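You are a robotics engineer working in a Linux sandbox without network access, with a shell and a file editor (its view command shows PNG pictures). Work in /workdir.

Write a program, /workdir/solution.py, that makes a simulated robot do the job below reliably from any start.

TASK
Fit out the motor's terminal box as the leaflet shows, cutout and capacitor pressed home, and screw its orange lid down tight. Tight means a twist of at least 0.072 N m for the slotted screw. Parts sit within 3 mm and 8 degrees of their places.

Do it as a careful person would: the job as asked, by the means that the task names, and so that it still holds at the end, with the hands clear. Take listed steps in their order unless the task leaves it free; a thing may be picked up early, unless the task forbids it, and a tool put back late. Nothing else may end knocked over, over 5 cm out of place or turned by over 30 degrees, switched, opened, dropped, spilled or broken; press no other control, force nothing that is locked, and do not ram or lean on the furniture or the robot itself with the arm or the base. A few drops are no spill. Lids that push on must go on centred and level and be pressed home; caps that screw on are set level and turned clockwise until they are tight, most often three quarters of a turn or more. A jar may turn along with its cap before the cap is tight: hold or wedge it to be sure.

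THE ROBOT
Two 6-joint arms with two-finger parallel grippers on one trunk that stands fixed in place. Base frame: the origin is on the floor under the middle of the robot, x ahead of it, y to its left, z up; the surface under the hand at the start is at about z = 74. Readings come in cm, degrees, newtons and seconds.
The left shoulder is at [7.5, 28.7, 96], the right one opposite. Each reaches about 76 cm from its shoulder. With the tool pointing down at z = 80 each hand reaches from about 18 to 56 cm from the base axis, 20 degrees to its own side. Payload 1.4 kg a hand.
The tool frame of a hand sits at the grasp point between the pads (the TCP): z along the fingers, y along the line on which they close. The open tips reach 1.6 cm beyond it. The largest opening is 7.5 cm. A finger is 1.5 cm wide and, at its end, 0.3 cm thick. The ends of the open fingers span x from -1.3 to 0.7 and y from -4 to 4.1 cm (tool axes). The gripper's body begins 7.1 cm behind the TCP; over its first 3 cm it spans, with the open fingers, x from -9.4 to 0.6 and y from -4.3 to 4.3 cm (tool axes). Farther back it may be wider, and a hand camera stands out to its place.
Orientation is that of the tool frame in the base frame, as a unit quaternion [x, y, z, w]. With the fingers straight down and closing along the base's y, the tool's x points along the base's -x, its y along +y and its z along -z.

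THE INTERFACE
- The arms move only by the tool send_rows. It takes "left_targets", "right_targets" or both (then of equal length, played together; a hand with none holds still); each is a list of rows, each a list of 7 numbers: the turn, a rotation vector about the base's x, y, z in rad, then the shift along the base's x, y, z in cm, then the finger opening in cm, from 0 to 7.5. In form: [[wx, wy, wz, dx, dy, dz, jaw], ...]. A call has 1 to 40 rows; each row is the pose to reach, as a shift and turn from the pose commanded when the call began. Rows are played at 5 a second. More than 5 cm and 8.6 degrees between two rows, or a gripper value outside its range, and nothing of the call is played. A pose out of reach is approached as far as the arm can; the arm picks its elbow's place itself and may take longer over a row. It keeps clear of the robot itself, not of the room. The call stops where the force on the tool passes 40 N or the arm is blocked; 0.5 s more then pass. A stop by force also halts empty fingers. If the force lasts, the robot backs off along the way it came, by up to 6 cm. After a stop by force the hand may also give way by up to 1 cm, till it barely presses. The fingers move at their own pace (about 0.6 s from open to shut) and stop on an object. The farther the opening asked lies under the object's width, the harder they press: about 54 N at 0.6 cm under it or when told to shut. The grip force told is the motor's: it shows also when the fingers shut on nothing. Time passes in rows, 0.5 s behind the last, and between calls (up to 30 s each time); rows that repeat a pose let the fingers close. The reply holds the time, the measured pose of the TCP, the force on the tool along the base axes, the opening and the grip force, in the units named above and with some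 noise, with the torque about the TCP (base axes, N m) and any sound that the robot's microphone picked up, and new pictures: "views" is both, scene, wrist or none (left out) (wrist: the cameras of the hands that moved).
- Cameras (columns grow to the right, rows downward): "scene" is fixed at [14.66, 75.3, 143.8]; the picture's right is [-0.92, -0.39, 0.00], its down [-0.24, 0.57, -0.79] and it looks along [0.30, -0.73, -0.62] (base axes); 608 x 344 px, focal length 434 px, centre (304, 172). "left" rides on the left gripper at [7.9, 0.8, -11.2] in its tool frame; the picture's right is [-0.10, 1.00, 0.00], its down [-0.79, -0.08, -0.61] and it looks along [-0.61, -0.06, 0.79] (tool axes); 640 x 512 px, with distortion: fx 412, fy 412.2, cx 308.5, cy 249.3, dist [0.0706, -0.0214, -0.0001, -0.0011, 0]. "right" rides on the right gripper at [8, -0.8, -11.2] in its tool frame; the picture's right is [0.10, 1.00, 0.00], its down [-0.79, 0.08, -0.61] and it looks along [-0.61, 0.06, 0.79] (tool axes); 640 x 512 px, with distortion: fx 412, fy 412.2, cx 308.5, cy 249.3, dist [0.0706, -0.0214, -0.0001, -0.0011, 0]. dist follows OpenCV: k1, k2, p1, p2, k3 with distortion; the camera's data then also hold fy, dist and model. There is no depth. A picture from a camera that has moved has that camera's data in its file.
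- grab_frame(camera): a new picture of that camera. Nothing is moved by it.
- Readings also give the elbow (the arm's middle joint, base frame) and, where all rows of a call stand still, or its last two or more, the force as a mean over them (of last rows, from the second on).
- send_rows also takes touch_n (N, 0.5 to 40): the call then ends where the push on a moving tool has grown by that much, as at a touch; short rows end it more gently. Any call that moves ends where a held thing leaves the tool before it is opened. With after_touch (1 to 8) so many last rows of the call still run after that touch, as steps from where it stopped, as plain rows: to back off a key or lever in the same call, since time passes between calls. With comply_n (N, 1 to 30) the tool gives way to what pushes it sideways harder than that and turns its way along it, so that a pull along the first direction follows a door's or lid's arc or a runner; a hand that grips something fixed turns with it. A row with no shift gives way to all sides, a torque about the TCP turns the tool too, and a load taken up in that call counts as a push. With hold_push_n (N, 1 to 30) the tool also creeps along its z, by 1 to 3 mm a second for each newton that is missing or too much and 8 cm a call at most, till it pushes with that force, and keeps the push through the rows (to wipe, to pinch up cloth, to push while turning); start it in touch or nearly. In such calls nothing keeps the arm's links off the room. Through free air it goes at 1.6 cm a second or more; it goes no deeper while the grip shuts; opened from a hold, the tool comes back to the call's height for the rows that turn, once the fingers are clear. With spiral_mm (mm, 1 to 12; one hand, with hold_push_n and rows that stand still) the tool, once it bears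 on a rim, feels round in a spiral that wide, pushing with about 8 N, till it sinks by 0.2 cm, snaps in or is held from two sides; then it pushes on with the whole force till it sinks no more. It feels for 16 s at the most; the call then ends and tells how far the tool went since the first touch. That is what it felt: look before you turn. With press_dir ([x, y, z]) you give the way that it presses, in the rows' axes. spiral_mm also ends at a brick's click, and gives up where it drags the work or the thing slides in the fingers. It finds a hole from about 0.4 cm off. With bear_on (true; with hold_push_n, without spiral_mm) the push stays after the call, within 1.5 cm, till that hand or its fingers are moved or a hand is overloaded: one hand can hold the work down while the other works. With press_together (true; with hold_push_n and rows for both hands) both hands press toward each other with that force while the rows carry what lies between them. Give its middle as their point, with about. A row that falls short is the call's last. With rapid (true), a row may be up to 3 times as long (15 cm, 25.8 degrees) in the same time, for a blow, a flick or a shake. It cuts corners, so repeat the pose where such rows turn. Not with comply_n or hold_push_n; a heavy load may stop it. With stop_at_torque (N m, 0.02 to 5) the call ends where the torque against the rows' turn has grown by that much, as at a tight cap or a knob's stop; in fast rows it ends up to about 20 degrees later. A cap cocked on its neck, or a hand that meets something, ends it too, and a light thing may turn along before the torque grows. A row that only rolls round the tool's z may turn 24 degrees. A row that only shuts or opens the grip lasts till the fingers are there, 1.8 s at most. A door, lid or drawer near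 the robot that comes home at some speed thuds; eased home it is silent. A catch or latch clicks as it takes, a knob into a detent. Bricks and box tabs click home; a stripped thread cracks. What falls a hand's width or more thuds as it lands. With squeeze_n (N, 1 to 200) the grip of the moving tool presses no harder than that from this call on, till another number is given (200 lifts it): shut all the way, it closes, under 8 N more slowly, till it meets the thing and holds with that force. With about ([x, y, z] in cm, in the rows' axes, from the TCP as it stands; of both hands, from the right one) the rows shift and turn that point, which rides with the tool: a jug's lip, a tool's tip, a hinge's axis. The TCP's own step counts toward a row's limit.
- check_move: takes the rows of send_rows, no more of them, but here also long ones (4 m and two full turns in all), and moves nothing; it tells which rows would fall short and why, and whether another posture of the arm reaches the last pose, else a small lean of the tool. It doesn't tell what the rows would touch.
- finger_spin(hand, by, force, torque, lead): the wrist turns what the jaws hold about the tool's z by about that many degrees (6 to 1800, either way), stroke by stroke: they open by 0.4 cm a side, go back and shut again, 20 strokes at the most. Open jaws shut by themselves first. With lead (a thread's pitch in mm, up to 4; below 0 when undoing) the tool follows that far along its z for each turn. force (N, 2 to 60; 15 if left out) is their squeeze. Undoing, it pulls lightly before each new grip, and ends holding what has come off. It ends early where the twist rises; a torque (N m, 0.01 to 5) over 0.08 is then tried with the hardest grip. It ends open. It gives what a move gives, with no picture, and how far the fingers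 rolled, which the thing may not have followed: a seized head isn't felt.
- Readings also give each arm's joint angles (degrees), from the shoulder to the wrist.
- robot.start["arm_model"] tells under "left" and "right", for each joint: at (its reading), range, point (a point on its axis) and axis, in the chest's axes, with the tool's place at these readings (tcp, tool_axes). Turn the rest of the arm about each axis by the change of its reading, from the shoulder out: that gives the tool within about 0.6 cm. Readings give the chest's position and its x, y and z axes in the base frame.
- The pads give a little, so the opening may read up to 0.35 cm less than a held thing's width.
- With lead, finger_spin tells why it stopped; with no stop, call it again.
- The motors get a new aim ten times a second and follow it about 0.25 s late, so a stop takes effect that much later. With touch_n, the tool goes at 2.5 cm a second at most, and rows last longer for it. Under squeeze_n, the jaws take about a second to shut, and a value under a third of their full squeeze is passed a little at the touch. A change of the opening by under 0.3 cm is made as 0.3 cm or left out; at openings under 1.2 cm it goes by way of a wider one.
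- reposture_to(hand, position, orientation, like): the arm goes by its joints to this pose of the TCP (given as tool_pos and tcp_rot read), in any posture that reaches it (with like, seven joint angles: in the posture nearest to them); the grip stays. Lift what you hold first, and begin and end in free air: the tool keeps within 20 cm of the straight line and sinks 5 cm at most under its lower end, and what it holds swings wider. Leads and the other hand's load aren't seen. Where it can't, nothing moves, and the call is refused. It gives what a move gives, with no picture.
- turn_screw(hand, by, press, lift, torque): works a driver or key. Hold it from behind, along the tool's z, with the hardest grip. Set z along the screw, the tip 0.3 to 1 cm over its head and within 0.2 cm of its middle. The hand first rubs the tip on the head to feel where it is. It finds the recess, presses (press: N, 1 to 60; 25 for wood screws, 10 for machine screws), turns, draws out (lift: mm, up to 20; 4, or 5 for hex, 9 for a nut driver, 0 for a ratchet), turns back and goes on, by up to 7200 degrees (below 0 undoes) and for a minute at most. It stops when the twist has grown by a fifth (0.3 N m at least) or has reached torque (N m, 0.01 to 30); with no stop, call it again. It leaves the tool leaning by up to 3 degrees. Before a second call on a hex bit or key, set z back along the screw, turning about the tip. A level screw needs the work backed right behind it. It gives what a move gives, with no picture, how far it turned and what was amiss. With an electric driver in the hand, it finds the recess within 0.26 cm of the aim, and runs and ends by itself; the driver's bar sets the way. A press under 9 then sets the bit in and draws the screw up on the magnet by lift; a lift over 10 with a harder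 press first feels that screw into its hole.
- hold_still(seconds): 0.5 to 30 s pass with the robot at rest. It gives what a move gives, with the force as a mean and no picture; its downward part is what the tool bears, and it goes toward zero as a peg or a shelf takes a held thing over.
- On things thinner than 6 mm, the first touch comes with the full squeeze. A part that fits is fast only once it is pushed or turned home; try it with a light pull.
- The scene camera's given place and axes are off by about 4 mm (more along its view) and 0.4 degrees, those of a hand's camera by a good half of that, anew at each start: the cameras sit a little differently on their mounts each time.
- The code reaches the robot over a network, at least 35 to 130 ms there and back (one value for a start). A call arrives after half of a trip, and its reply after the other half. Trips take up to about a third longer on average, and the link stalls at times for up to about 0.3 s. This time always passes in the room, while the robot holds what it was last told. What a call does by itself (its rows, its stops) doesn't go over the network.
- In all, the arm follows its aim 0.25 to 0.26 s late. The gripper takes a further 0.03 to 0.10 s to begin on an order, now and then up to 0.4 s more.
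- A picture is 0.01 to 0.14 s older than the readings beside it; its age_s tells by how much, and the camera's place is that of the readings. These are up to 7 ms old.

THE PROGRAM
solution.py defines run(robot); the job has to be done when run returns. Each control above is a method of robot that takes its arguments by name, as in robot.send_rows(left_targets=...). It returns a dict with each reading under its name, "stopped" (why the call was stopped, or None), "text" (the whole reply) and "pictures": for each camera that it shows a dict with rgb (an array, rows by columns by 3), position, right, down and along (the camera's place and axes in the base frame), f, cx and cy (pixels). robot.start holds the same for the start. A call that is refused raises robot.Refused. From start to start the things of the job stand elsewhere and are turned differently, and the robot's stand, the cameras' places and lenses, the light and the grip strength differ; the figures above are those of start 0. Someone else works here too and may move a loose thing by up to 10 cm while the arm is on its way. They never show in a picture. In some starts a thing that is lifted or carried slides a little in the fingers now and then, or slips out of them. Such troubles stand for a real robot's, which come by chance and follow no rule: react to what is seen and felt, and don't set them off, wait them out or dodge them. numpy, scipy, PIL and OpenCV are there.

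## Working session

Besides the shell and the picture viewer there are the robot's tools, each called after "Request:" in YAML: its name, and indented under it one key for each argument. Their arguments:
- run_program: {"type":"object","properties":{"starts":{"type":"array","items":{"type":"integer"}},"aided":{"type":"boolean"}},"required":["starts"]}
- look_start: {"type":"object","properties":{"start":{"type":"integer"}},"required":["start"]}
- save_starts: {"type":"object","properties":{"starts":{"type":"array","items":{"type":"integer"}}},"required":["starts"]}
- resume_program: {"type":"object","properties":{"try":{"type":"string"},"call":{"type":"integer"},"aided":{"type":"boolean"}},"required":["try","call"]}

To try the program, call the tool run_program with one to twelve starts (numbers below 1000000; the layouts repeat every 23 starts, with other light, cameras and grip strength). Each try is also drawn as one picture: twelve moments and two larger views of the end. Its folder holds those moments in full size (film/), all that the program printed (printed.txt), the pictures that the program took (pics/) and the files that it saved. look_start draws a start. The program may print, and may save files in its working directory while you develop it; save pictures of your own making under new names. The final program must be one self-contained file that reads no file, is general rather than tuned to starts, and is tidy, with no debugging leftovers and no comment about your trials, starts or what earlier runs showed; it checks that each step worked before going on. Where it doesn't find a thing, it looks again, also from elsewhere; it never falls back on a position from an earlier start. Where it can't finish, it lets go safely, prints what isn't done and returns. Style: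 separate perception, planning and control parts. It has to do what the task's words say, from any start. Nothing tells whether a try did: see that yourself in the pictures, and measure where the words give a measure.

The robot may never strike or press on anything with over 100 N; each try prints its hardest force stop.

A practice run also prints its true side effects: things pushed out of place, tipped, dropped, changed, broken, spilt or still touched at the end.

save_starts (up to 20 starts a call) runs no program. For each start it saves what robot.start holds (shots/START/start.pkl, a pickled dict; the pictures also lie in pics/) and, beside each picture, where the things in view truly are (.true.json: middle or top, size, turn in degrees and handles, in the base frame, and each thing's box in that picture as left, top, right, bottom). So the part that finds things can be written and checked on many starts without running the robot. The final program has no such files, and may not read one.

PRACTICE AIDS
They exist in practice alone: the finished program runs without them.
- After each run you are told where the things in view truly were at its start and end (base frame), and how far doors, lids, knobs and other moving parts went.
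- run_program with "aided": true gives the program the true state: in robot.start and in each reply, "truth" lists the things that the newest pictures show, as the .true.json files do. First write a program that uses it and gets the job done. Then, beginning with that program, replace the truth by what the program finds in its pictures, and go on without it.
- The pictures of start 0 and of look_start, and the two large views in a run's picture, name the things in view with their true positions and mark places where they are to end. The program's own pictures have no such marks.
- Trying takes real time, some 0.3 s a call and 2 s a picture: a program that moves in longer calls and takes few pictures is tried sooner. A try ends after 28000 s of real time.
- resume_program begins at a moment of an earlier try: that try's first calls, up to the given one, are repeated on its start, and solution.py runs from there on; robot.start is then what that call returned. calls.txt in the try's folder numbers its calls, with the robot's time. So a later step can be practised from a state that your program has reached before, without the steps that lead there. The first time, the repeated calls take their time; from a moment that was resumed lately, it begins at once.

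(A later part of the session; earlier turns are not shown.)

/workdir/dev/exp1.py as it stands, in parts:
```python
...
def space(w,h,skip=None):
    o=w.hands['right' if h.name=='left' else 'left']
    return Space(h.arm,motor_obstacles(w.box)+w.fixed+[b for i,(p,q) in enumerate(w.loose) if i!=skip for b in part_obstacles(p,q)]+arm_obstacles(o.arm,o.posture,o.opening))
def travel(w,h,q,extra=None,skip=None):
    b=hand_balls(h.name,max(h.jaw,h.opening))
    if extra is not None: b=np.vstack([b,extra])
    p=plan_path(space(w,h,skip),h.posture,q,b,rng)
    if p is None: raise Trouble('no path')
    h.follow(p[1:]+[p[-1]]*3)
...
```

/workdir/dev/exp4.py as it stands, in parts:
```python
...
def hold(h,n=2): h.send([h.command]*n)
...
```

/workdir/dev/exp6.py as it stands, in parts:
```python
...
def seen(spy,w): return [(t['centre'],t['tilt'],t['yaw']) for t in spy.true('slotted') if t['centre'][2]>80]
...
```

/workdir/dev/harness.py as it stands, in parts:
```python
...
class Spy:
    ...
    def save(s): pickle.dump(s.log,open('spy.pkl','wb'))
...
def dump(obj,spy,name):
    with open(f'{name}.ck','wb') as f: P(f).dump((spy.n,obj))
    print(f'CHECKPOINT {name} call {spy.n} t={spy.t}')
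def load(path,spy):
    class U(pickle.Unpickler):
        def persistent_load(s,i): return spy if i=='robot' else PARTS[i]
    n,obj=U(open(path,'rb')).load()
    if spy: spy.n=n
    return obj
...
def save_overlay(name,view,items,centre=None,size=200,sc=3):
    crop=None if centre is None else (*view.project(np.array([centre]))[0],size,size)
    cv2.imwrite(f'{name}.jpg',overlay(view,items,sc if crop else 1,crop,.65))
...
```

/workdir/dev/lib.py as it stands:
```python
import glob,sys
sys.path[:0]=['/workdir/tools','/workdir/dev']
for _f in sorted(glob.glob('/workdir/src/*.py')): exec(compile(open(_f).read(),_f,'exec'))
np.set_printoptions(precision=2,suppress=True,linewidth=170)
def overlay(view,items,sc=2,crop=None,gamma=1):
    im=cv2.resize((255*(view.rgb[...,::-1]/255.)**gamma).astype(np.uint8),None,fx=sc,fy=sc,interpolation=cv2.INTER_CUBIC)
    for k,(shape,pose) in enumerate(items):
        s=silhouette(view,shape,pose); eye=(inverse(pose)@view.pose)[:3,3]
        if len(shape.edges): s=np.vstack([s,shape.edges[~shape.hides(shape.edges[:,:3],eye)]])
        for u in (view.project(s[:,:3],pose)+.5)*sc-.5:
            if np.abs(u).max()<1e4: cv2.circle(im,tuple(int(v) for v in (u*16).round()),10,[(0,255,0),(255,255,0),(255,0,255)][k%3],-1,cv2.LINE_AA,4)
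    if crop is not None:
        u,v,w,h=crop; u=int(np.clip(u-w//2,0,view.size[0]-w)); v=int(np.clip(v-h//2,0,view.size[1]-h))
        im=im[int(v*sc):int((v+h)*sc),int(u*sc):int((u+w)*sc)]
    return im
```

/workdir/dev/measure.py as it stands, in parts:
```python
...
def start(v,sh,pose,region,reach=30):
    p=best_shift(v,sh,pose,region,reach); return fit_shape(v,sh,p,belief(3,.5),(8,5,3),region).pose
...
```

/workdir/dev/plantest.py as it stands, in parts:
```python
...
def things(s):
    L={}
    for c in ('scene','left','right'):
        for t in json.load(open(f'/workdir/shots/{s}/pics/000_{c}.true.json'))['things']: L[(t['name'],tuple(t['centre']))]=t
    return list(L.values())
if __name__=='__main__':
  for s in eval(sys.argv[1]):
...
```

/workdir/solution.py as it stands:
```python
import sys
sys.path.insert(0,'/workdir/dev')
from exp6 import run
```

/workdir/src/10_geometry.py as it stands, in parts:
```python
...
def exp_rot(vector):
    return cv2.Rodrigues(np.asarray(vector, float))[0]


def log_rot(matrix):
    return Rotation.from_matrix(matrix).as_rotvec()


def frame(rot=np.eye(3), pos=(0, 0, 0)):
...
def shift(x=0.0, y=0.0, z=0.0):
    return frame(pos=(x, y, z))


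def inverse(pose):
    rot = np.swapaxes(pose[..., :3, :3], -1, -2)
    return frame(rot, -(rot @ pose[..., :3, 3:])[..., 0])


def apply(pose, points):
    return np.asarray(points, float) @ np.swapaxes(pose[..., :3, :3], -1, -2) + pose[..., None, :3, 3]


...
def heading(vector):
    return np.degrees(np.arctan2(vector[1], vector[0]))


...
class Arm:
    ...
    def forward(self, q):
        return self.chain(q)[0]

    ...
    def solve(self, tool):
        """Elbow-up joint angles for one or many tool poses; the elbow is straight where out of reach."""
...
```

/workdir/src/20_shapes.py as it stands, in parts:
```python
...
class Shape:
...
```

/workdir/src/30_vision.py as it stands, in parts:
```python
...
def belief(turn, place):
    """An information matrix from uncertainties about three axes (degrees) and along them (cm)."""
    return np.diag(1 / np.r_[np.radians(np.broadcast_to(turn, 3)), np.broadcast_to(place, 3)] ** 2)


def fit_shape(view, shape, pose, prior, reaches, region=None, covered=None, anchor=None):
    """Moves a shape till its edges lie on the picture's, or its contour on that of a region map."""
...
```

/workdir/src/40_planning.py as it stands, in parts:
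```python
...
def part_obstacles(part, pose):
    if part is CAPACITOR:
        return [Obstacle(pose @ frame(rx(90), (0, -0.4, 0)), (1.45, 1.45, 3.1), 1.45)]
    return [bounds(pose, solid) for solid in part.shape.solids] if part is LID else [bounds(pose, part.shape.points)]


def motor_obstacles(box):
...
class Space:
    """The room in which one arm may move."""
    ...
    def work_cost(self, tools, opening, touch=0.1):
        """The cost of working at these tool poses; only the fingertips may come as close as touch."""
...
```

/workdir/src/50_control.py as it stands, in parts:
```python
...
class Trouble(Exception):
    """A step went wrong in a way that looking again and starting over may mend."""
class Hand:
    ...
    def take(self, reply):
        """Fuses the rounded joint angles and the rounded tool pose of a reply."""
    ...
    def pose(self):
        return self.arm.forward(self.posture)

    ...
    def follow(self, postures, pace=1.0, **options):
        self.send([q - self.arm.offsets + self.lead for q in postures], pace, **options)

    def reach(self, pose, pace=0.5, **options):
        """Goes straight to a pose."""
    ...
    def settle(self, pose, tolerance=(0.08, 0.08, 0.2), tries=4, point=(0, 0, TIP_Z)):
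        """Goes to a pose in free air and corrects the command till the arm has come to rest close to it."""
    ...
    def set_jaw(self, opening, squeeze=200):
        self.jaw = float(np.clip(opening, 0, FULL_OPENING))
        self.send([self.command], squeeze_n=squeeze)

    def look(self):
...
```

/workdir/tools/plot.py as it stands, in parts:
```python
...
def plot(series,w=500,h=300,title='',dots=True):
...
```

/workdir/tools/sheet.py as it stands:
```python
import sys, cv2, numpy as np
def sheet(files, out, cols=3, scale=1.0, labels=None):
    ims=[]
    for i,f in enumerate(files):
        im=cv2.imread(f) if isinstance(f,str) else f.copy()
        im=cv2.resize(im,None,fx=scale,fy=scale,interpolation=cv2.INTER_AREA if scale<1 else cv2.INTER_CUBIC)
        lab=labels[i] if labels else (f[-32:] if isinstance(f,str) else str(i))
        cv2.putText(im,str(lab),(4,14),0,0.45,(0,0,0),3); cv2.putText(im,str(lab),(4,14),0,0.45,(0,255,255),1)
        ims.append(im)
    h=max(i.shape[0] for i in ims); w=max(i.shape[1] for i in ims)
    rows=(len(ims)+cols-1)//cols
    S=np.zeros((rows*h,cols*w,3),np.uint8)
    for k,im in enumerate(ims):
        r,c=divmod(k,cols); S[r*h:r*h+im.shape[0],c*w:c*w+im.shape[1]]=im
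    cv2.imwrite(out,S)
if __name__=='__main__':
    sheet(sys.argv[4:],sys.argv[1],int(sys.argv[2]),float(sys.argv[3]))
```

```bash
cd /workdir; cat > dev/exp7.py <<'E'
from exp6 import *
def pinch(tilt):
    """tool pose relative to the hole on the plate: lowest finger point at z=0"""
    R=DOWN@ry(tilt); P=np.array([(x,0,z) for z,b,f,_ in FINGER[:2] for x in (b,f)])@R.T
    xs=np.interp(tilt,(-45,-20,-8,0,8,20,43),(.57,.4,.2,0,-.3,-.5,-.8)); zs=np.interp(tilt,(20,43),(1.5,1.2))
    p=R@(xs,0,zs); return frame(R,(-p[0],0,-P[:,2].min()))
def ranges(sp,hole,tilt,opening=1.6):
    yaws=np.arange(0,360,5); T=frame(rz(yaws),hole+(0,0,.1))@pinch(tilt)
    return yaws,sp.work_cost(T,opening,-.05),sp.arm.solve(T)
def longest(ok):
    s=''.join('#' if o else '.' for o in np.r_[ok,ok]); n=max(len(x) for x in s.split('.')); return n,s.index('#'*n)
if __name__=='__main__':
  print((DOWN@ry(30))[2,0])
  for m,yaw in (((50.5,-.9),0),((50.5,9.1),0),((50.5,19.1),0),((45.5,24.1),0),((55.5,4.1),0),((29.3,49.2),45),((49.2,-29.3),-45),((42.1,-29.3),-45),((42.1,-36.3),-45)):
    B=frame(rz(yaw),(*m,88.6))@shift(0,.9,0); out=[]
    for k in range(4):
      best=[]
      for h in HANDS:
        sp=Space(Arm(h),motor_obstacles(B)+part_obstacles(LID,B))
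        for tilt in range(-45,46,5):
            y,c,q=ranges(sp,apply(B,[HOLES[k]+(0,0,LID_PLATE)])[0],tilt); n,_=longest(np.isfinite(c)); best.append((5*n-5,h[0],tilt))
      out.append(sorted(best)[::-1][:2])
    print(m,out)
E
python3 dev/exp7.py
```

```text
0.49999999999999994
(50.5, -0.9) [[(175, 'r', -35), (170, 'r', -40)], [(175, 'l', -35), (170, 'l', -40)], [(65, 'r', -45), (55, 'r', -40)], [(65, 'l', -45), (55, 'l', -40)]]
(50.5, 9.1) [[(145, 'r', -45), (140, 'r', -35)], [(185, 'l', -35), (180, 'l', -40)], [(55, 'r', -45), (45, 'l', -25)], [(65, 'l', -45), (60, 'l', -35)]]
(50.5, 19.1) [[(145, 'l', -35), (140, 'l', -40)], [(175, 'l', -35), (170, 'l', -40)], [(65, 'l', -15), (65, 'l', -20)], [(90, 'l', -10), (80, 'l', -15)]]
(45.5, 24.1) [[(150, 'l', -35), (150, 'l', -40)], [(170, 'l', -35), (165, 'l', -40)], [(130, 'l', -5), (110, 'l', -10)], [(140, 'l', 0), (130, 'l', -5)]]
(55.5, 4.1) [[(135, 'r', -40), (135, 'r', -45)], [(165, 'l', -35), (160, 'l', -40)], [(40, 'r', -45), (25, 'r', -40)], [(50, 'l', -45), (40, 'l', -40)]]
(29.3, 49.2) [[(150, 'l', -35), (145, 'l', -40)], [(155, 'l', -35), (155, 'l', -40)], [(200, 'l', 10), (200, 'l', 5)], [(195, 'l', 10), (190, 'l', 5)]]
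(49.2, -29.3) [[(200, 'r', -35), (190, 'r', -40)], [(105, 'r', -35), (100, 'r', -40)], [(115, 'r', 0), (110, 'r', -5)], [(85, 'r', -15), (65, 'r', -20)]]
(42.1, -29.3) [[(195, 'r', -35), (185, 'r', -40)], [(135, 'r', 5), (110, 'r', -35)], [(150, 'r', 10), (150, 'r', 5)], [(140, 'r', 0), (130, 'r', -5)]]
(42.1, -36.3) [[(195, 'r', -35), (185, 'r', -40)], [(125, 'r', 10), (120, 'r', 5)], [(160, 'r', 5), (130, 'r', 0)], [(140, 'r', 0), (130, 'r', -5)]]
```

```bash
cd /workdir; cat > dev/exp8.py <<'E'
from exp7 import *
def run(robot):
    spy=Spy(robot)
    try:
        w=load('/workdir/runs/021_start4/off.ck',spy); i,k,mv,g,lid=w.now; h=w.hands['right']; sp=space(w,h,i); best=[]
        for tilt in range(-45,46,5):
            y,c,q=ranges(sp,apply(lid,[HOLES[k]+(0,0,LID_PLATE)])[0],tilt); n,s=longest(np.isfinite(c)); best.append((n,tilt,s))
        print([(5*n-5,t) for n,t,s in best]); n,tilt,s=max(best); lo,hi=5*s,5*(s+n-1); print(lo,hi,tilt)
        def at(yaw,z=0): return frame(rz(yaw),apply(lid,[HOLES[k]+(0,0,LID_PLATE+z)])[0])@pinch(tilt)
        def err(yaw): return (h.pose-at(yaw))[:3,3]
        h.jaw=2.0; h.lead*=0; travel(w,h,h.arm.solve(at(hi,1.5)),None,i)
        v=h.look(); f=fit_shape(v,LID.shape,lid,belief(1,.5),(10,6,4,3,2)); print(f.share,tw(inverse(lid)@f.pose)); lid=f.pose; save_overlay('a0',v,[(LID.shape,lid)])
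        h.settle(at(hi,.5),(.1,.1,.15)); h.reach(at(hi,.15))
        for n in range(10):
            h.set_jaw(0,20); e=err(hi); o=h.opening
            h.follow(h.arm.solve(np.array([at(y,.15) for y in np.linspace(hi,lo,9)[1:]]))); hold(h,1); e2=err(lo); tq=h.reply['right_wrist_torque']
            if n in(0,9): save_overlay(f'b{n}',h.look(),[(LID.shape,lid)],at(lo)[:3,3],160,3)
            h.set_jaw(1.7)
            h.follow(h.arm.solve(np.array([at(y,.15) for y in np.linspace(lo,hi,9)[1:]]))); v=h.look()
            if n in(0,9): save_overlay(f'c{n}',v,[(LID.shape,lid)],at(lo)[:3,3],160,3)
            print(n,spy.t,o,e,e2,tq,seen(spy,w))
        w.now=(i,k,lid,tilt,lo,hi); dump(w,spy,'turn')
    except Exception: traceback.print_exc()
    spy.save()
E
sed -i 's/exp6/exp8/' solution.py
```

```text
(no output)
```

Request:
resume_program:
  try: "021_start4"
  call: 125
  aided: true

```text
start 4: the program ran to its end; ended at 375 s after 70 calls; force stops 0; side effects: none; picture: runs/022_start4/film.png
truly, at the start (base frame, cm): terminal block middle [35.9, 6.1, 74.7], turned 180.0 degrees; cable grommet middle [33.9, -13.7, 74.9], turned -34.0 degrees; hooded box lid middle [53.6, -30.8, 75.7], turned -82.0 degrees; thermal cutout middle [61.4, 31.4, 74.9], turned 158.0 degrees; run capacitor middle [31.1, 30.4, 75.5], turned -16.0 degrees; slotted screw middle [33.1, -4.5, 74.3], turned -113.0 degrees; slotted screw middle [38.9, -8.4, 74.3], turned -95.0 degrees; slotted screw middle [33.6, -25.1, 74.4], turned 21.0 degrees; slotted screw middle [39.9, -4.0, 74.4], turned 22.0 degrees; open pump motor middle [50.5, -0.9, 81.3], turned -90.0 degrees; flat screwdriver middle [60.0, 23.2, 85.3], turned -86.0 degrees
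truly, at the end (base frame, cm): terminal block middle [35.9, 6.1, 74.7], turned 180.0 degrees; cable grommet middle [33.9, -13.7, 74.9], turned -34.0 degrees; hooded box lid middle [50.4, 0.0, 89.9], turned 90.0 degrees; slotted screw middle [54.8, -5.5, 88.8], turned 17.0 degrees; open pump motor middle [50.5, -0.9, 81.3], turned -90.0 degrees; leaflet middle [80.4, -4.3, 87.3], turned -69.0 degrees; flat screwdriver middle [60.0, 23.2, 85.3], turned -86.0 degrees; cross screwdriver middle [57.7, -45.5, 84.8], turned -107.0 degrees; blue wound pole middle [47.1, -45.0, 76.8], turned 0.0 degrees; blue wound pole middle [40.1, -45.0, 76.8], turned 0.0 degrees
[(60, -45), (55, -40), (50, -35), (45, -30), (25, -25), (-5, -20), (-5, -15), (-5, -10), (-5, -5), (-5, 0), (-5, 5), (-5, 10), (0, 15), (5, 20), (10, 25), (10, 30), (10, 35), (10, 40), (15, 45)]
35 95 -45
0.8278145695364238 [-0.08  0.43  0.08 -0.03  0.02 -0.02]
0 272.6 0.77 [ 0.07 -0.05  0.32] [0.11 0.02 0.33] [0.0, 0.05, 0.05] [([54.8, -5.5, 89.0], 0, -163.0)]
1 284.1 0.77 [0.12 0.12 0.42] [0.31 0.15 0.44] [0.03, 0.03, 0.06] [([54.8, -5.5, 89.0], 0, 142.0)]
2 295.4 0.77 [0.11 0.16 0.24] [0.26 0.14 0.22] [0.03, -0.01, 0.08] [([54.8, -5.5, 88.9], 0, 83.0)]
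3 306.6 0.77 [0.12 0.12 0.33] [0.32 0.18 0.28] [0.0, 0.0, 0.01] [([54.8, -5.5, 88.9], 0, 18.0)]
4 317.9 0.77 [0.11 0.18 0.23] [0.32 0.18 0.17] [0.02, -0.06, 0.03] [([54.8, -5.5, 88.9], 0, -38.0)]
5 329.1 0.77 [0.13 0.08 0.1 ] [0.28 0.16 0.12] [0.01, 0.0, 0.0] [([54.8, -5.5, 88.9], 0, -96.0)]
6 340.5 0.77 [0.11 0.06 0.21] [0.27 0.13 0.21] [0.02, 0.01, 0.02] [([54.8, -5.5, 88.9], 0, -161.0)]
7 351.9 0.77 [0.11 0.14 0.17] [0.33 0.1  0.15] [0.02, -0.02, 0.02] [([54.8, -5.5, 88.9], 0, 142.0)]
8 363.3 0.77 [0.13 0.06 0.28] [0.25 0.11 0.22] [0.04, 0.02, 0.03] [([54.8, -5.5, 88.9], 0, 82.0)]
9 374.6 0.77 [0.08 0.07 0.38] [0.22 0.13 0.38] [0.0, 0.01, 0.02] [([54.8, -5.5, 88.8], 0, 17.0)]
CHECKPOINT turn call 195 t=374.6
```

```bash
cd /workdir/runs/022_start4; python3 ../../tools/sheet.py ../../tmp/a.png 3 0.75 a0.jpg b0.jpg c0.jpg b9.jpg c9.jpg $(ls film/* | tail -1); sed -n 130,142p calls.txt | cut -c1-150; cat > /workdir/dev/exp9.py <<'E'
from exp7 import *
def play(h,rows,**o):
    origin=h.told.forward(h.command)
    T=[[*log_rot(t[:3,:3]@origin[:3,:3].T),*(t[:3,3]-origin[:3,3]),j] for t,j in ((h.told.forward(q-h.arm.offsets+h.lead),j) for q,j in rows)]
    h.take(h.robot.send_rows(**{h.name+'_targets':np.array(T).tolist()},**o)); h.command=rows[-1][0]-h.arm.offsets+h.lead; h.jaw=rows[-1][1]
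    if h.reply['stopped']: raise Trouble(h.reply['stopped'])
def run(robot):
    spy=Spy(robot)
    try:
        w=load('/workdir/runs/022_start4/turn.ck',spy); i,k,lid,tilt,lo,hi=w.now; h=w.hands['right']
        def at(yaw,z=0): return frame(rz(yaw),apply(lid,[HOLES[k]+(0,0,LID_PLATE+z)])[0])@pinch(tilt)
        Q=h.arm.solve(np.array([at(y,0.05) for y in np.linspace(hi,lo,9)]))
        first=True
        for n in range(44):
            rows=([] if first else [(Q[-1],1.7)]+[(q,1.7) for q in Q[-2::-1]])+[(Q[0],1.7),(Q[0],0)]+[(q,0) for q in Q[1:]]+[(Q[-1],0)]*2; first=False
            play(h,rows,squeeze_n=20); s=''
            if n%4==0 or n>28: v=h.look(); s=seen(spy,w)
            if s: print(n,spy.t,h.opening,h.reply['right_gripper_force'],(h.pose-at(lo))[:3,3],h.reply['right_wrist_torque'],s)
        save_overlay('b',v,[(LID.shape,lid)],at(lo)[:3,3],160,3)
        dump(w,spy,'turn')
    except Exception: traceback.print_exc()
    spy.save()
E
sed -i 's/exp8/exp9/' /workdir/solution.py
```

```text
130 258.3 s send_rows
131 259.2 s send_rows
132 260.0 s send_rows
133 260.9 s send_rows
134 262.4 s send_rows
135 266.6 s send_rows
136 267.4 s send_rows
137 267.4 s grab_frame
138 268.5 s send_rows
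139 272.6 s send_rows
140 272.7 s grab_frame
141 274.2 s send_rows
142 278.2 s send_rows
```

View /workdir/tmp/a.png

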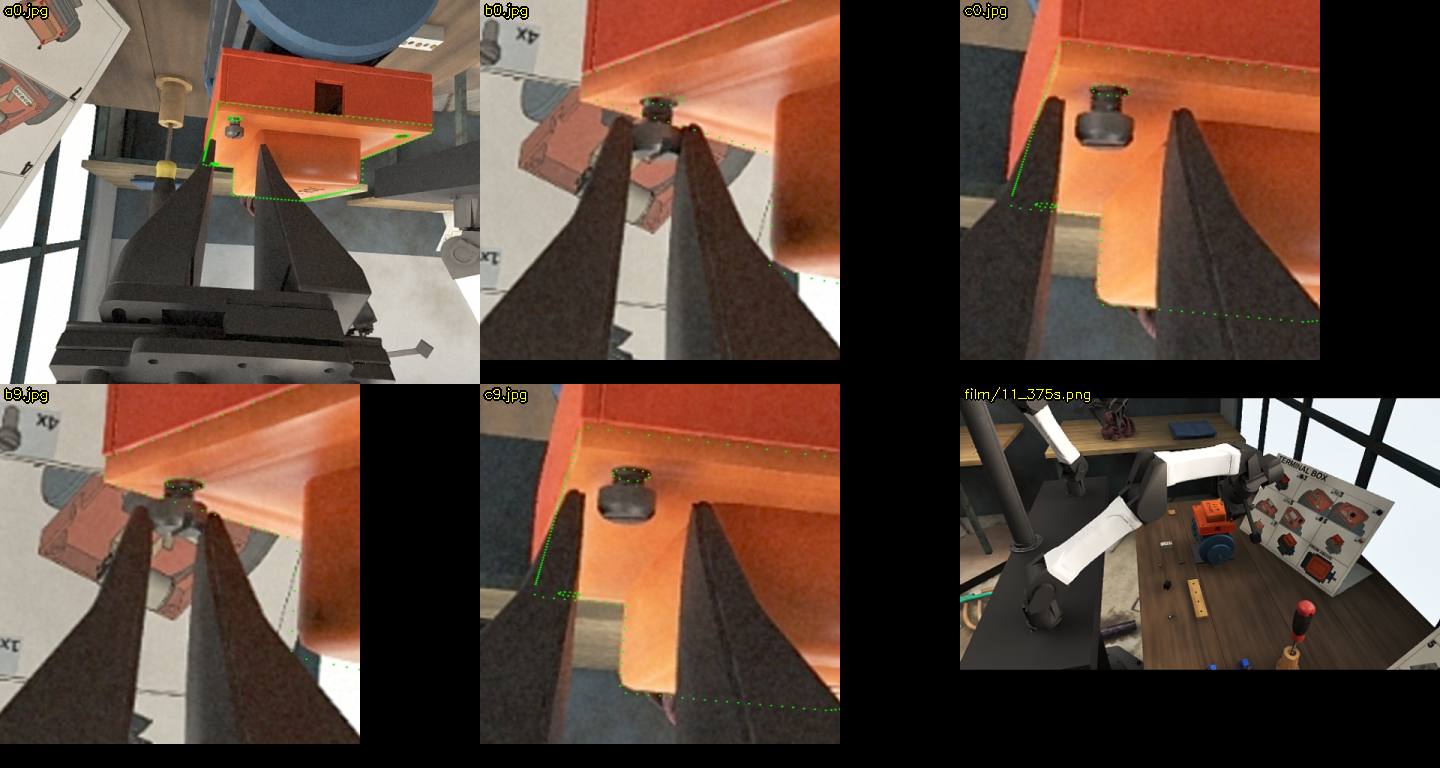

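Request:
resume_program:
  try: "022_start4"
  call: 195
  aided: true

```text
start 4: the program ran to its end; ended at 511 s after 30 calls; force stops 0; side effects: tb screw is still touched; picture: runs/023_start4/film.png
truly, at the start (base frame, cm): terminal block middle [35.9, 6.1, 74.7], turned 180.0 degrees; cable grommet middle [33.9, -13.7, 74.9], turned -34.0 degrees; hooded box lid middle [53.6, -30.8, 75.7], turned -82.0 degrees; thermal cutout middle [61.4, 31.4, 74.9], turned 158.0 degrees; run capacitor middle [31.1, 30.4, 75.5], turned -16.0 degrees; slotted screw middle [33.1, -4.5, 74.3], turned -113.0 degrees; slotted screw middle [38.9, -8.4, 74.3], turned -95.0 degrees; slotted screw middle [33.6, -25.1, 74.4], turned 21.0 degrees; slotted screw middle [39.9, -4.0, 74.4], turned 22.0 degrees; open pump motor middle [50.5, -0.9, 81.3], turned -90.0 degrees; flat screwdriver middle [60.0, 23.2, 85.3], turned -86.0 degrees
truly, at the end (base frame, cm): terminal block middle [35.9, 6.1, 74.7], turned 180.0 degrees; cable grommet middle [33.9, -13.7, 74.9], turned -34.0 degrees; hooded box lid middle [50.4, 0.0, 89.9], turned 90.0 degrees; slotted screw middle [54.8, -5.6, 88.5], turned 96.0 degrees; open pump motor middle [50.5, -0.9, 81.3], turned -90.0 degrees; leaflet middle [80.4, -4.3, 87.3], turned -69.0 degrees; flat screwdriver middle [60.0, 23.2, 85.3], turned -86.0 degrees; cross screwdriver middle [57.7, -45.5, 84.8], turned -107.0 degrees; blue wound pole middle [47.1, -45.0, 76.8], turned 0.0 degrees; blue wound pole middle [40.1, -45.0, 76.8], turned 0.0 degrees
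0 378.1 0.79 21.8 [0.25 0.12 0.14] [-0.02, -0.02, -0.03] [([54.8, -5.5, 88.8], 0, -41.0)]
4 400.8 0.79 21.5 [0.31 0.17 0.38] [0.02, -0.02, 0.01] [([54.8, -5.5, 88.8], 0, 80.0)]
8 423.4 0.77 41.0 [0.27 0.14 0.2 ] [0.03, 0.06, -0.01] [([54.8, -5.5, 88.7], 0, -162.0)]
12 447.6 0.79 21.7 [0.27 0.16 0.37] [0.03, -0.02, 0.02] [([54.8, -5.5, 88.7], 0, -39.0)]
16 470.6 0.77 41.3 [0.24 0.13 0.24] [0.02, 0.03, 0.0] [([54.8, -5.6, 88.6], 0, 80.0)]
20 493.9 0.77 41.5 [0.28 0.13 0.23] [0.01, -0.01, 0.0] [([54.8, -5.6, 88.6], 0, -159.0)]
  [225 t=510.5] stopped in row 12 (right hand): the held thing left the tool; the commanded pose is now the measured one
Traceback (most recent call last):
  File "/workdir/dev/exp9.py", line 16, in run
    play(h,rows,squeeze_n=20); s=''
    ~~~~^^^^^^^^^^^^^^^^^^^^^
  File "/workdir/dev/exp9.py", line 6, in play
    if h.reply['stopped']: raise Trouble(h.reply['stopped'])
                           ^^^^^^^^^^^^^^^^^^^^^^^^^^^^^^^^^
lib.Trouble: stopped in row 12 (right hand): the held thing left the tool; the commanded pose is now the measured one
```

```bash
cd /workdir; python3 - <<'E'
s=open('dev/exp9.py').read()
s=s.replace("""        Q=h.arm.solve(np.array([at(y,0.05) for y in np.linspace(hi,lo,9)]))
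        first=True
        for n in range(44):""","""        h.take(spy.start); spy.n=224; h.command=h.arm.solve(at(lo,.05))-h.arm.offsets+h.lead
        Q=h.arm.solve(np.array([at(y,-0.3) for y in np.linspace(hi,lo,9)]))
        first=False
        for n in range(23,42):""").replace("n%4==0 or n>28","True")
open('dev/exp9.py','w').write(s)
E
```

```text
(no output)
```

Request:
resume_program:
  try: "023_start4"
  call: 224
  aided: true

```text
start 4: the program ran to its end; ended at 536 s after 9 calls; force stops 0; side effects: none; picture: runs/024_start4/film.png
truly, at the start (base frame, cm): terminal block middle [35.9, 6.1, 74.7], turned 180.0 degrees; cable grommet middle [33.9, -13.7, 74.9], turned -34.0 degrees; hooded box lid middle [53.6, -30.8, 75.7], turned -82.0 degrees; thermal cutout middle [61.4, 31.4, 74.9], turned 158.0 degrees; run capacitor middle [31.1, 30.4, 75.5], turned -16.0 degrees; slotted screw middle [33.1, -4.5, 74.3], turned -113.0 degrees; slotted screw middle [38.9, -8.4, 74.3], turned -95.0 degrees; slotted screw middle [33.6, -25.1, 74.4], turned 21.0 degrees; slotted screw middle [39.9, -4.0, 74.4], turned 22.0 degrees; open pump motor middle [50.5, -0.9, 81.3], turned -90.0 degrees; flat screwdriver middle [60.0, 23.2, 85.3], turned -86.0 degrees
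truly, at the end (base frame, cm): terminal block middle [35.9, 6.1, 74.7], turned 180.0 degrees; cable grommet middle [33.9, -13.7, 74.9], turned -34.0 degrees; hooded box lid middle [50.4, 0.0, 89.9], turned 90.0 degrees; run capacitor middle [31.1, 30.4, 75.5], turned -16.0 degrees; slotted screw middle [54.7, -5.6, 88.5], turned -119.0 degrees; open pump motor middle [50.5, -0.9, 81.3], turned -90.0 degrees; leaflet middle [80.4, -4.3, 87.3], turned -69.0 degrees; flat screwdriver middle [60.0, 23.2, 85.3], turned -86.0 degrees; cross screwdriver middle [57.7, -45.5, 84.8], turned -107.0 degrees; blue wound pole middle [47.1, -45.0, 76.8], turned 0.0 degrees; blue wound pole middle [40.1, -45.0, 76.8], turned 0.0 degrees
23 511.9 0.77 39.8 [0.33 0.16 0.09] [-0.08, 0.03, -0.04] [([54.8, -5.6, 88.5], 0, 53.0)]
24 517.4 0.81 15.6 [0.3  0.17 0.09] [0.02, -0.05, 0.02] [([54.8, -5.6, 88.5], 0, -7.0)]
25 523.9 0.7 38.7 [0.37 0.19 0.1 ] [0.07, 0.02, 0.01] [([54.8, -5.6, 88.5], 0, -67.0)]
26 529.9 0.68 39.5 [0.34 0.21 0.1 ] [0.03, 0.05, 0.07] [([54.8, -5.6, 88.5], 0, -117.0)]
  [233 t=535.6] stopped in row 18 (right hand): the held thing left the tool; the commanded pose is now the measured one
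Traceback (most recent call last):
  File "/workdir/dev/exp9.py", line 17, in run
    play(h,rows,squeeze_n=20); s=''
    ~~~~^^^^^^^^^^^^^^^^^^^^^
  File "/workdir/dev/exp9.py", line 6, in play
    if h.reply['stopped']: raise Trouble(h.reply['stopped'])
                           ^^^^^^^^^^^^^^^^^^^^^^^^^^^^^^^^^
lib.Trouble: stopped in row 18 (right hand): the held thing left the tool; the commanded pose is now the measured one
```

```bash
cd /workdir; cat > dev/exp10.py <<'E'
from exp9 import *
HEAD=Shape([SCREW.shape.solids[0]],[],.07)
def run(robot):
    spy=Spy(robot)
    try:
        w=load('/workdir/runs/022_start4/turn.ck',spy); i,k,lid,tilt,lo,hi=w.now; h=w.hands['right']
        h.take(spy.start); spy.n=233; h.command=h.read.copy(); h.lead=np.zeros(6); h.jaw=1.8
        hole=apply(lid,[HOLES[k]+(0,0,LID_PLATE)])[0]
        def at(yaw,z=0): return frame(rz(yaw),hole+(0,0,z))@pinch(tilt)
        def tq(): hold(h,4); return np.array(h.reply['right_wrist_torque'])
        h.set_jaw(1.8); h.reach(at(lo,.4))
        for n,sq in enumerate((8,15,15,25,25,200,200)):
            h.settle(at(75,.4),(.06,.06,.2),4); v=h.look()
            f=fit_shape(v,LID.shape,lid,belief(1,.5),(6,4,3,2)); hole=apply(f.pose,[HOLES[k]+(0,0,LID_PLATE)])[0]
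            fh=fit_shape(v,HEAD,frame(f.pose[:3,:3],hole),belief(.1,(.1,.1,.1)),(5,3,2,2))
            if n==0: print('lid',tw(inverse(lid)@f.pose),'head',fh.share,fh.pose[:3,3]-hole); save_overlay('a',v,[(LID.shape,f.pose),(HEAD,fh.pose)],hole,120,5)
            h.settle(at(75,.25),(.06,.06,.2),4); h.reach(at(75,-.35)); e=(h.pose-at(75))[:3,3]; h.set_jaw(0,sq); t0=tq(); o=h.opening; gf=h.reply['right_gripper_force']
            try: h.follow(h.arm.solve(np.array([at(y,-.35) for y in np.linspace(75,55,5)[1:]])))
            except Trouble as x: print(x)
            t1=tq(); e1=(h.pose-at(55))[:3,3]; a=heading(-h.pose[:3,0]); o1=h.opening; v=h.look(); save_overlay(f'b{n}',v,[],hole,120,5)
            h.set_jaw(1.8); t2=tq(); print(sq,o,o1,gf,e,e1,round(a-heading(-h.pose[:3,0]),1),'tq',t0,t1,t2,seen(spy,w)); h.reach(at(55,.4))
    except Exception: traceback.print_exc()
    spy.save()
E
sed -i 's/exp9/exp10/' solution.py
```

```text
(no output)
```

Request:
resume_program:
  try: "024_start4"
  call: 233
  aided: true

```text
start 4: the program ran to its end; ended at 637 s after 97 calls; force stops 0; side effects: none; picture: runs/025_start4/film.png
truly, at the start (base frame, cm): terminal block middle [35.9, 6.1, 74.7], turned 180.0 degrees; cable grommet middle [33.9, -13.7, 74.9], turned -34.0 degrees; hooded box lid middle [53.6, -30.8, 75.7], turned -82.0 degrees; thermal cutout middle [61.4, 31.4, 74.9], turned 158.0 degrees; run capacitor middle [31.1, 30.4, 75.5], turned -16.0 degrees; slotted screw middle [33.1, -4.5, 74.3], turned -113.0 degrees; slotted screw middle [38.9, -8.4, 74.3], turned -95.0 degrees; slotted screw middle [33.6, -25.1, 74.4], turned 21.0 degrees; slotted screw middle [39.9, -4.0, 74.4], turned 22.0 degrees; open pump motor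 middle [50.5, -0.9, 81.3], turned -90.0 degrees; flat screwdriver middle [60.0, 23.2, 85.3], turned -86.0 degrees
truly, at the end (base frame, cm): terminal block middle [35.9, 6.1, 74.7], turned 180.0 degrees; cable grommet middle [33.9, -13.7, 74.9], turned -34.0 degrees; hooded box lid middle [50.5, 0.0, 89.9], turned 90.0 degrees; run capacitor middle [31.1, 30.4, 75.5], turned -16.0 degrees; slotted screw middle [54.8, -5.5, 88.5], turned -126.0 degrees; open pump motor middle [50.5, -0.9, 81.3], turned -90.0 degrees; leaflet middle [80.4, -4.3, 87.3], turned -69.0 degrees; flat screwdriver middle [60.0, 23.2, 85.3], turned -86.0 degrees; cross screwdriver middle [57.7, -45.5, 84.8], turned -107.0 degrees; blue wound pole middle [47.1, -45.0, 76.8], turned 0.0 degrees; blue wound pole middle [40.1, -45.0, 76.8], turned 0.0 degrees
lid [-0.3   0.09 -0.5   0.1  -0.15 -0.02] head 1.0 [-0.01  0.02  0.03]
8 0.81 0.81 10.5 [0.14 0.04 0.08] [0.17 0.23 0.07] 0.3 tq [-0.01  0.04  0.02] [0.01 0.07 0.04] [ 0.03  0.05 -0.01] [([54.8, -5.6, 88.5], 0, -119.0)]
15 0.77 0.79 25.5 [ 0.1  -0.01  0.07] [0.02 0.24 0.09] 0.1 tq [-0.01  0.03 -0.01] [0.03 0.   0.06] [0.03 0.05 0.03] [([54.8, -5.6, 88.5], 0, -119.0)]
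15 0.77 0.77 37.2 [-0.03 -0.02  0.08] [-0.02  0.18  0.08] 0.0 tq [-0.04  0.05  0.04] [0.04 0.02 0.05] [0.05 0.05 0.03] [([54.8, -5.6, 88.5], 0, -119.0)]
25 0.77 0.79 24.4 [-0.01 -0.04  0.06] [-0.04  0.2   0.08] 0.4 tq [-0.01 -0.01 -0.02] [0.01 0.06 0.03] [0.02 0.02 0.03] [([54.8, -5.6, 88.5], 0, -119.0)]
25 0.77 0.77 42.8 [-0.02  0.13  0.16] [-0.02  0.22  0.1 ] -0.2 tq [ 0.02 -0.02  0.05] [0.   0.03 0.01] [0.01 0.06 0.02] [([54.8, -5.6, 88.5], 0, -119.0)]
  [312 t=618.7] stopped in row 4 (right hand): the held thing left the tool; the commanded pose is now the measured one
the right arm was stopped (stopped in row 4 (right hand): the held thing left the tool; the commanded pose is now the measured one)
200 0.75 0.0 57.0 [-0.    0.04  0.04] [ 0.13 -0.29  0.3 ] -0.1 tq [0.01 0.02 0.  ] [-0.04  0.03  0.  ] [-0.02 -0.03 -0.01] [([54.8, -5.5, 88.5], 0, -119.0)]
200 0.75 0.75 56.7 [-0.02  0.04  0.04] [-0.08  0.19  0.06] 0.5 tq [-0.01 -0.03  0.  ] [ 0.03 -0.02  0.08] [0.02 0.04 0.01] [([54.8, -5.5, 88.5], 0, -126.0)]
```

```bash
cd /workdir; python3 - <<'E'
s=open('dev/exp10.py').read()
s=s.replace("for n,sq in enumerate((8,15,15,25,25,200,200)):","for n,(sq,lim) in enumerate(((0,.03),(0,.06),(15,.15),(15,.08),(200,.3),(200,.2),(200,.14),(200,.1),(200,.07))):")
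s=s.replace("h.set_jaw(0,sq);","h.set_jaw(0 if sq else 1.8,sq or 200);")
s=s.replace("for y in np.linspace(75,55,5)[1:]])))","for y in np.linspace(75,50,13)[1:]])),stop_at_torque=lim)").replace("except Trouble as x: print(x)","except Trouble as x: pass\n            print('  now',h.reply['right_wrist_torque'],heading(-h.pose[:3,0]).round(1))").replace("print(sq,o","print(sq,lim,o")
s=s.replace("if n==0: print","if n<0: print")
open('dev/exp10.py','w').write(s)
E
```

```text
(no output)
```

Request:
resume_program:
  try: "024_start4"
  call: 233
  aided: true

```text
start 4: the program ran to its end; ended at 688 s after 133 calls; force stops 0; side effects: none; picture: runs/026_start4/film.png
truly, at the start (base frame, cm): terminal block middle [35.9, 6.1, 74.7], turned 180.0 degrees; cable grommet middle [33.9, -13.7, 74.9], turned -34.0 degrees; hooded box lid middle [53.6, -30.8, 75.7], turned -82.0 degrees; thermal cutout middle [61.4, 31.4, 74.9], turned 158.0 degrees; run capacitor middle [31.1, 30.4, 75.5], turned -16.0 degrees; slotted screw middle [33.1, -4.5, 74.3], turned -113.0 degrees; slotted screw middle [38.9, -8.4, 74.3], turned -95.0 degrees; slotted screw middle [33.6, -25.1, 74.4], turned 21.0 degrees; slotted screw middle [39.9, -4.0, 74.4], turned 22.0 degrees; open pump motor middle [50.5, -0.9, 81.3], turned -90.0 degrees; flat screwdriver middle [60.0, 23.2, 85.3], turned -86.0 degrees
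truly, at the end (base frame, cm): terminal block middle [35.9, 6.1, 74.7], turned 180.0 degrees; cable grommet middle [33.9, -13.7, 74.9], turned -34.0 degrees; hooded box lid middle [50.4, 0.0, 89.9], turned 90.0 degrees; run capacitor middle [31.1, 30.4, 75.5], turned -16.0 degrees; slotted screw middle [54.8, -5.6, 88.5], turned -124.0 degrees; open pump motor middle [50.5, -0.9, 81.3], turned -90.0 degrees; leaflet middle [80.4, -4.3, 87.3], turned -69.0 degrees; flat screwdriver middle [60.0, 23.2, 85.3], turned -86.0 degrees; cross screwdriver middle [57.7, -45.5, 84.8], turned -107.0 degrees; blue wound pole middle [47.1, -45.0, 76.8], turned 0.0 degrees; blue wound pole middle [40.1, -45.0, 76.8], turned 0.0 degrees
  now [0.05, 0.02, 0.02] 50.9
0 0.03 1.83 1.8 0.3 [-0.02  0.01  0.08] [0.28 0.07 0.09] -0.0 tq [-0.05  0.04  0.01] [0.   0.02 0.04] [-0.02  0.06  0.03] [([54.8, -5.6, 88.5], 0, -119.0)]
  now [0.03, 0.03, 0.03] 50.2
0 0.06 1.83 1.83 0.2 [0.01 0.02 0.05] [ 0.06  0.34 -0.07] -0.0 tq [-0.05  0.02  0.01] [0.03 0.02 0.04] [0.04 0.04 0.03] [([54.8, -5.6, 88.5], 0, -119.0)]
  now [-0.02, -0.01, 0.04] 50.5
15 0.15 0.77 0.77 34.7 [-0.02 -0.03  0.09] [-0.1   0.26  0.09] -0.0 tq [-0.04  0.05  0.02] [0.04 0.02 0.05] [0.01 0.05 0.02] [([54.8, -5.6, 88.5], 0, -119.0)]
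  [284 t=598.9] stopped in row 3 (right hand): the torque grew by the amount asked; the commanded pose is now the measured one
  now [0.04, -0.08, 0.0] 73.4
15 0.08 0.77 0.77 33.0 [-0.01 -0.07  0.07] [0.13 0.08 0.1 ] -0.0 tq [ 0.   -0.02  0.  ] [ 0.01 -0.02  0.05] [ 0.   -0.01  0.  ] [([54.8, -5.6, 88.5], 0, -119.0)]
  now [-0.08, 0.0, 0.08] 50.4
200 0.3 0.75 0.75 56.8 [ 0.   -0.03  0.06] [-0.12  0.19  0.05] -0.0 tq [-0.07  0.01  0.02] [0.   0.07 0.07] [0.01 0.06 0.03] [([54.8, -5.6, 88.5], 0, -119.0)]
  now [-0.03, 0.07, 0.13] 50.6
200 0.2 0.75 0.75 56.7 [0.01 0.12 0.09] [-0.19  0.21  0.08] 0.3 tq [-0.04 -0.03 -0.01] [-0.05  0.06  0.02] [-0.03  0.06  0.02] [([54.8, -5.6, 88.5], 0, -120.0)]
  [328 t=649.1] stopped in row 3 (right hand): the torque grew by the amount asked; the commanded pose is now the measured one
  now [0.04, 0.06, -0.02] 71.7
200 0.14 0.75 0.75 56.8 [0.11 0.05 0.07] [0.08 0.11 0.09] -0.4 tq [0.01 0.03 0.03] [-0.02 -0.02  0.02] [ 0.01 -0.02  0.02] [([54.8, -5.6, 88.5], 0, -123.0)]
  [343 t=664.3] stopped in row 3 (right hand): the torque grew by the amount asked; the commanded pose is now the measured one
  now [0.03, 0.02, 0.06] 74.5
200 0.1 0.75 0.75 57.4 [0.07 0.01 0.06] [0.12 0.1  0.11] -0.1 tq [0.01 0.13 0.01] [-0.03 -0.03  0.01] [ 0.03  0.04 -0.03] [([54.8, -5.6, 88.5], 0, -124.0)]
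  [361 t=682.3] stopped in row 2 (right hand): the torque grew by the amount asked; the commanded pose is now the measured one
  now [0.05, 0.02, -0.03] 73.5
200 0.07 0.75 0.75 56.8 [ 0.04 -0.09  0.07] [ 0.11 -0.    0.09] -0.2 tq [-0.02  0.04 -0.01] [ 0.06 -0.03 -0.01] [0.   0.04 0.01] [([54.8, -5.6, 88.5], 0, -124.0)]
```

```bash
cd /workdir; cat > tmp/t.py <<'E'
import sys; sys.path.insert(0,'/workdir/dev')
from plantest import *
for s in range(23):
    T=things(s); m=[t for t in T if 'motor' in t['name']][0]; W=inverse(frame(rz(m['yaw']+90),[*m['centre'][:2],74])); o=[]
    for key,ab in (('block','B'),('cutout','C'),('capac','K'),('grommet','G'),('lid','L'),('slotted','s')):
        for t in T:
            if key in t['name']:
                p=apply(W,[t['centre']])[0]; o.append(f"{ab}{p[0]:.0f},{p[1]:.0f}"+(f"/{p[2]:.1f}/{t['tilt']}" if (ab=='C' or (ab=='s' and t['tilt']<70) or (ab in 'BGL' and t['tilt']>5)) else ''))
    print(s,m['centre'][:2],m['yaw'],' '.join(o))
E
python3 tmp/t.py
```

```text
0 [50.5, 9.1] -90.0 B-9,3 C-10,25/0.8/90 K-19,-3 G-21,10 L10,-26 s-20,19 s-12,-10 s-18,-19 s-14,-24
1 [50.5, -5.9] -90.0 B-6,17 C-9,22/0.9/0 K4,18 G-17,23 L5,-23 s-10,2 s-16,9 s-20,-23 s-20,-7
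2 [29.3, 49.2] -45.0 B3,15 C-17,33/0.9/0 K-8,26 G-4,20 L5,-27 s-19,-16Traceback (most recent call last):
  File "/workdir/tmp/t.py", line 4, in <module>
    T=things(s); m=[t for t in T if 'motor' in t['name']][0]; W=inverse(frame(rz(m['yaw']+90),[*m['centre'][:2],74])); o=[]
                   ~~~~~~~~~~~~~~~~~~~~~~~~~~~~~~~~~~~~~~^^^
IndexError: list index out of range
```

```bash
cd /workdir; sed -i "s/T=things(s); m=/T=things(s)\n    if not [t for t in T if 'motor' in t['name']]: print(s,'no motor'); continue\n    m=/" tmp/t.py; python3 tmp/t.py | tail -20
```

```text
3 no motor
4 [50.5, -0.9] -90.0 B-15,7 C11,32/0.9/0 K-19,31 G-17,-13 L3,-30 s-17,-4 s-12,-8 s-17,-24 s-11,-3
5 [49.2, -29.3] -135.0 B-18,-1 C-6,17/0.9/0 K6,17 G-16,16 L17,-22 s-21,-11 s-13,18 s-11,-2 s-19,4
6 [50.5, -5.9] -90.0 B-12,-5 C5,34/0.9/0 K-6,21 G-17,17 L4,-19 s-14,-18 s-11,8 s-1,-32
7 [50.5, 19.1] -90.0 B-20,-4 C-19,4/0.9/0 K-13,-1 L12,-29 s-12,-8 s-1,-34 s-20,-17 s-17,-12
8 [50.5, 4.1] -90.0 B-19,-11 C0,-16/0.9/0 K-10,25 G10,-2 L11,-21 s-15,-22 s-16,3 s-14,-15 s-0,-24
9 [50.5, -5.9] -90.0 B-21,-2 C-10,9/0.9/0 K-16,26 G-16,-5 L5,-27 s-15,1 s-10,14 s13,-8 s-15,-23
10 [50.5, -0.9] -90.0 B-16,-1 K-16,7 G-10,10 L8,-30 s-5,-36 s-11,-9 s-1,-35 s-17,-11
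11 [42.1, -29.3] -135.0 B-13,-5 C-13,29/0.9/0 K-6,23 G-19,-16 L7,-20 s-18,8
12 [50.5, -0.9] -90.0 B9,16 C-3,16/0.9/0 K-18,7 G-17,22 L2,-21 s-18,-4 s-14,-0 s16,-27 s-12,-5
13 [50.5, -0.9] -90.0 B10,15 C-10,2/0.9/0 K-0,24 G-20,31 L4,-27 s11,-18 s-14,-17 s-15,5 s-15,-1
14 [42.1, -29.3] -135.0 B-11,7 K-2,26 G-15,25 L18,-32 s-12,14 s13,-6 s-10,-3 s-14,-3
15 [50.5, -0.9] -90.0 B-12,5 C-5,32/0.9/0 K-2,25 G-14,-21 L-2,-30 s-12,18 s-11,-2 s-13,-7 s-21,-2
16 [42.1, -29.3] -135.0 B-18,-13 C-20,25/0.9/0 K-11,18 G-12,8 L11,-25 s14,-6 s11,-5 s1,-23 s-18,-3
17 [50.5, -0.9] -90.0 B-19,25 C9,32/0.9/0 K-7,26 G-0,30 L16,-28 s-20,-16 s-10,12 s-14,-22 s-10,-32
18 no motor
19 [55.5, 4.1] -90.0 B-20,4 C-9,36/0.9/0 K-3,28 G-11,-8 L10,-22 s-16,-8 s-17,-14 s-11,9
20 no motor
21 [50.5, 4.1] -90.0 B-15,-9 C-6,22/0.9/0 K-14,-1 G10,-5 L3,-28 s0,16 s-2,-18 s-15,-15 s2,-13
22 [42.1, -36.3] -135.0 B-17,19 C-11,3/0.9/0 K-10,34 G-10,25 L0,-20 s13,-19 s-19,-6 s-8,-11
```

```bash
cd /workdir; cat > dev/fric.py <<'E'
from harness import *
import exp1
class R: pass
def series(run,ck=None,cmd=None):
    L=pickle.load(open(f'/workdir/runs/{run}/spy.pkl','rb')); out=[]; H={}
    if ck: w=load(f'/workdir/runs/{ck}',None); H=w.hands
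    else:
        r=R(); r.start=pickle.load(open(f'/workdir/shots/{run.split("start")[1]}/start.pkl','rb')); H={n:Hand(r,n) for n in HANDS}
    for n,k,kw,q,tag in L:
        if k!='send_rows': continue
        for name,h in H.items():
            if name+'_targets' not in kw: continue
            o=h.told.forward(h.command); Q=[h.command]+[h.told.solve(frame(exp_rot(t[:3])@o[:3,:3],o[:3,3]+t[3:6])) for t in np.array(kw[name+'_targets'])]
            before=h.read.copy(); h.take(q); h.command=Q[-1] if not q['stopped'] else h.read.copy()
            out.append(dict(hand=name,Q=np.array(Q),before=before,read=h.read.copy(),grip=q[name+'_gripper_force'],n=n,stopped=q['stopped']))
    return out
if __name__=='__main__':
    from plot import plot; from sheet import sheet
    S=series('014_start4')+series('017_start4','014_start4/cal.ck')+series('020_start4','017_start4/lid.ck')+series('021_start4','020_start4/held.ck')+series('022_start4','021_start4/off.ck')
    S=[s for s in S if s['hand']=='right' and not s['stopped']]
    ims=[]
    for j in range(6):
        def last(s):
            d=np.diff(s['Q'][:,j]); return np.degrees(np.clip(d[-6:].sum(),-.05,.05))
        A=[(last(s),np.degrees(s['Q'][-1,j]-s['read'][j])) for s in S if s['grip']<5]; B=[(last(s),np.degrees(s['Q'][-1,j]-s['read'][j])) for s in S if s['grip']>=5]
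        ims.append(plot([(*np.array(A).T,0),(*np.array(B).T,0)],title=f'joint {j}: command-read vs last move'))
    sheet(ims,'/workdir/tmp/a.png',3,1,['']*6)
E
python3 dev/fric.py
```

```text
(no output)
```

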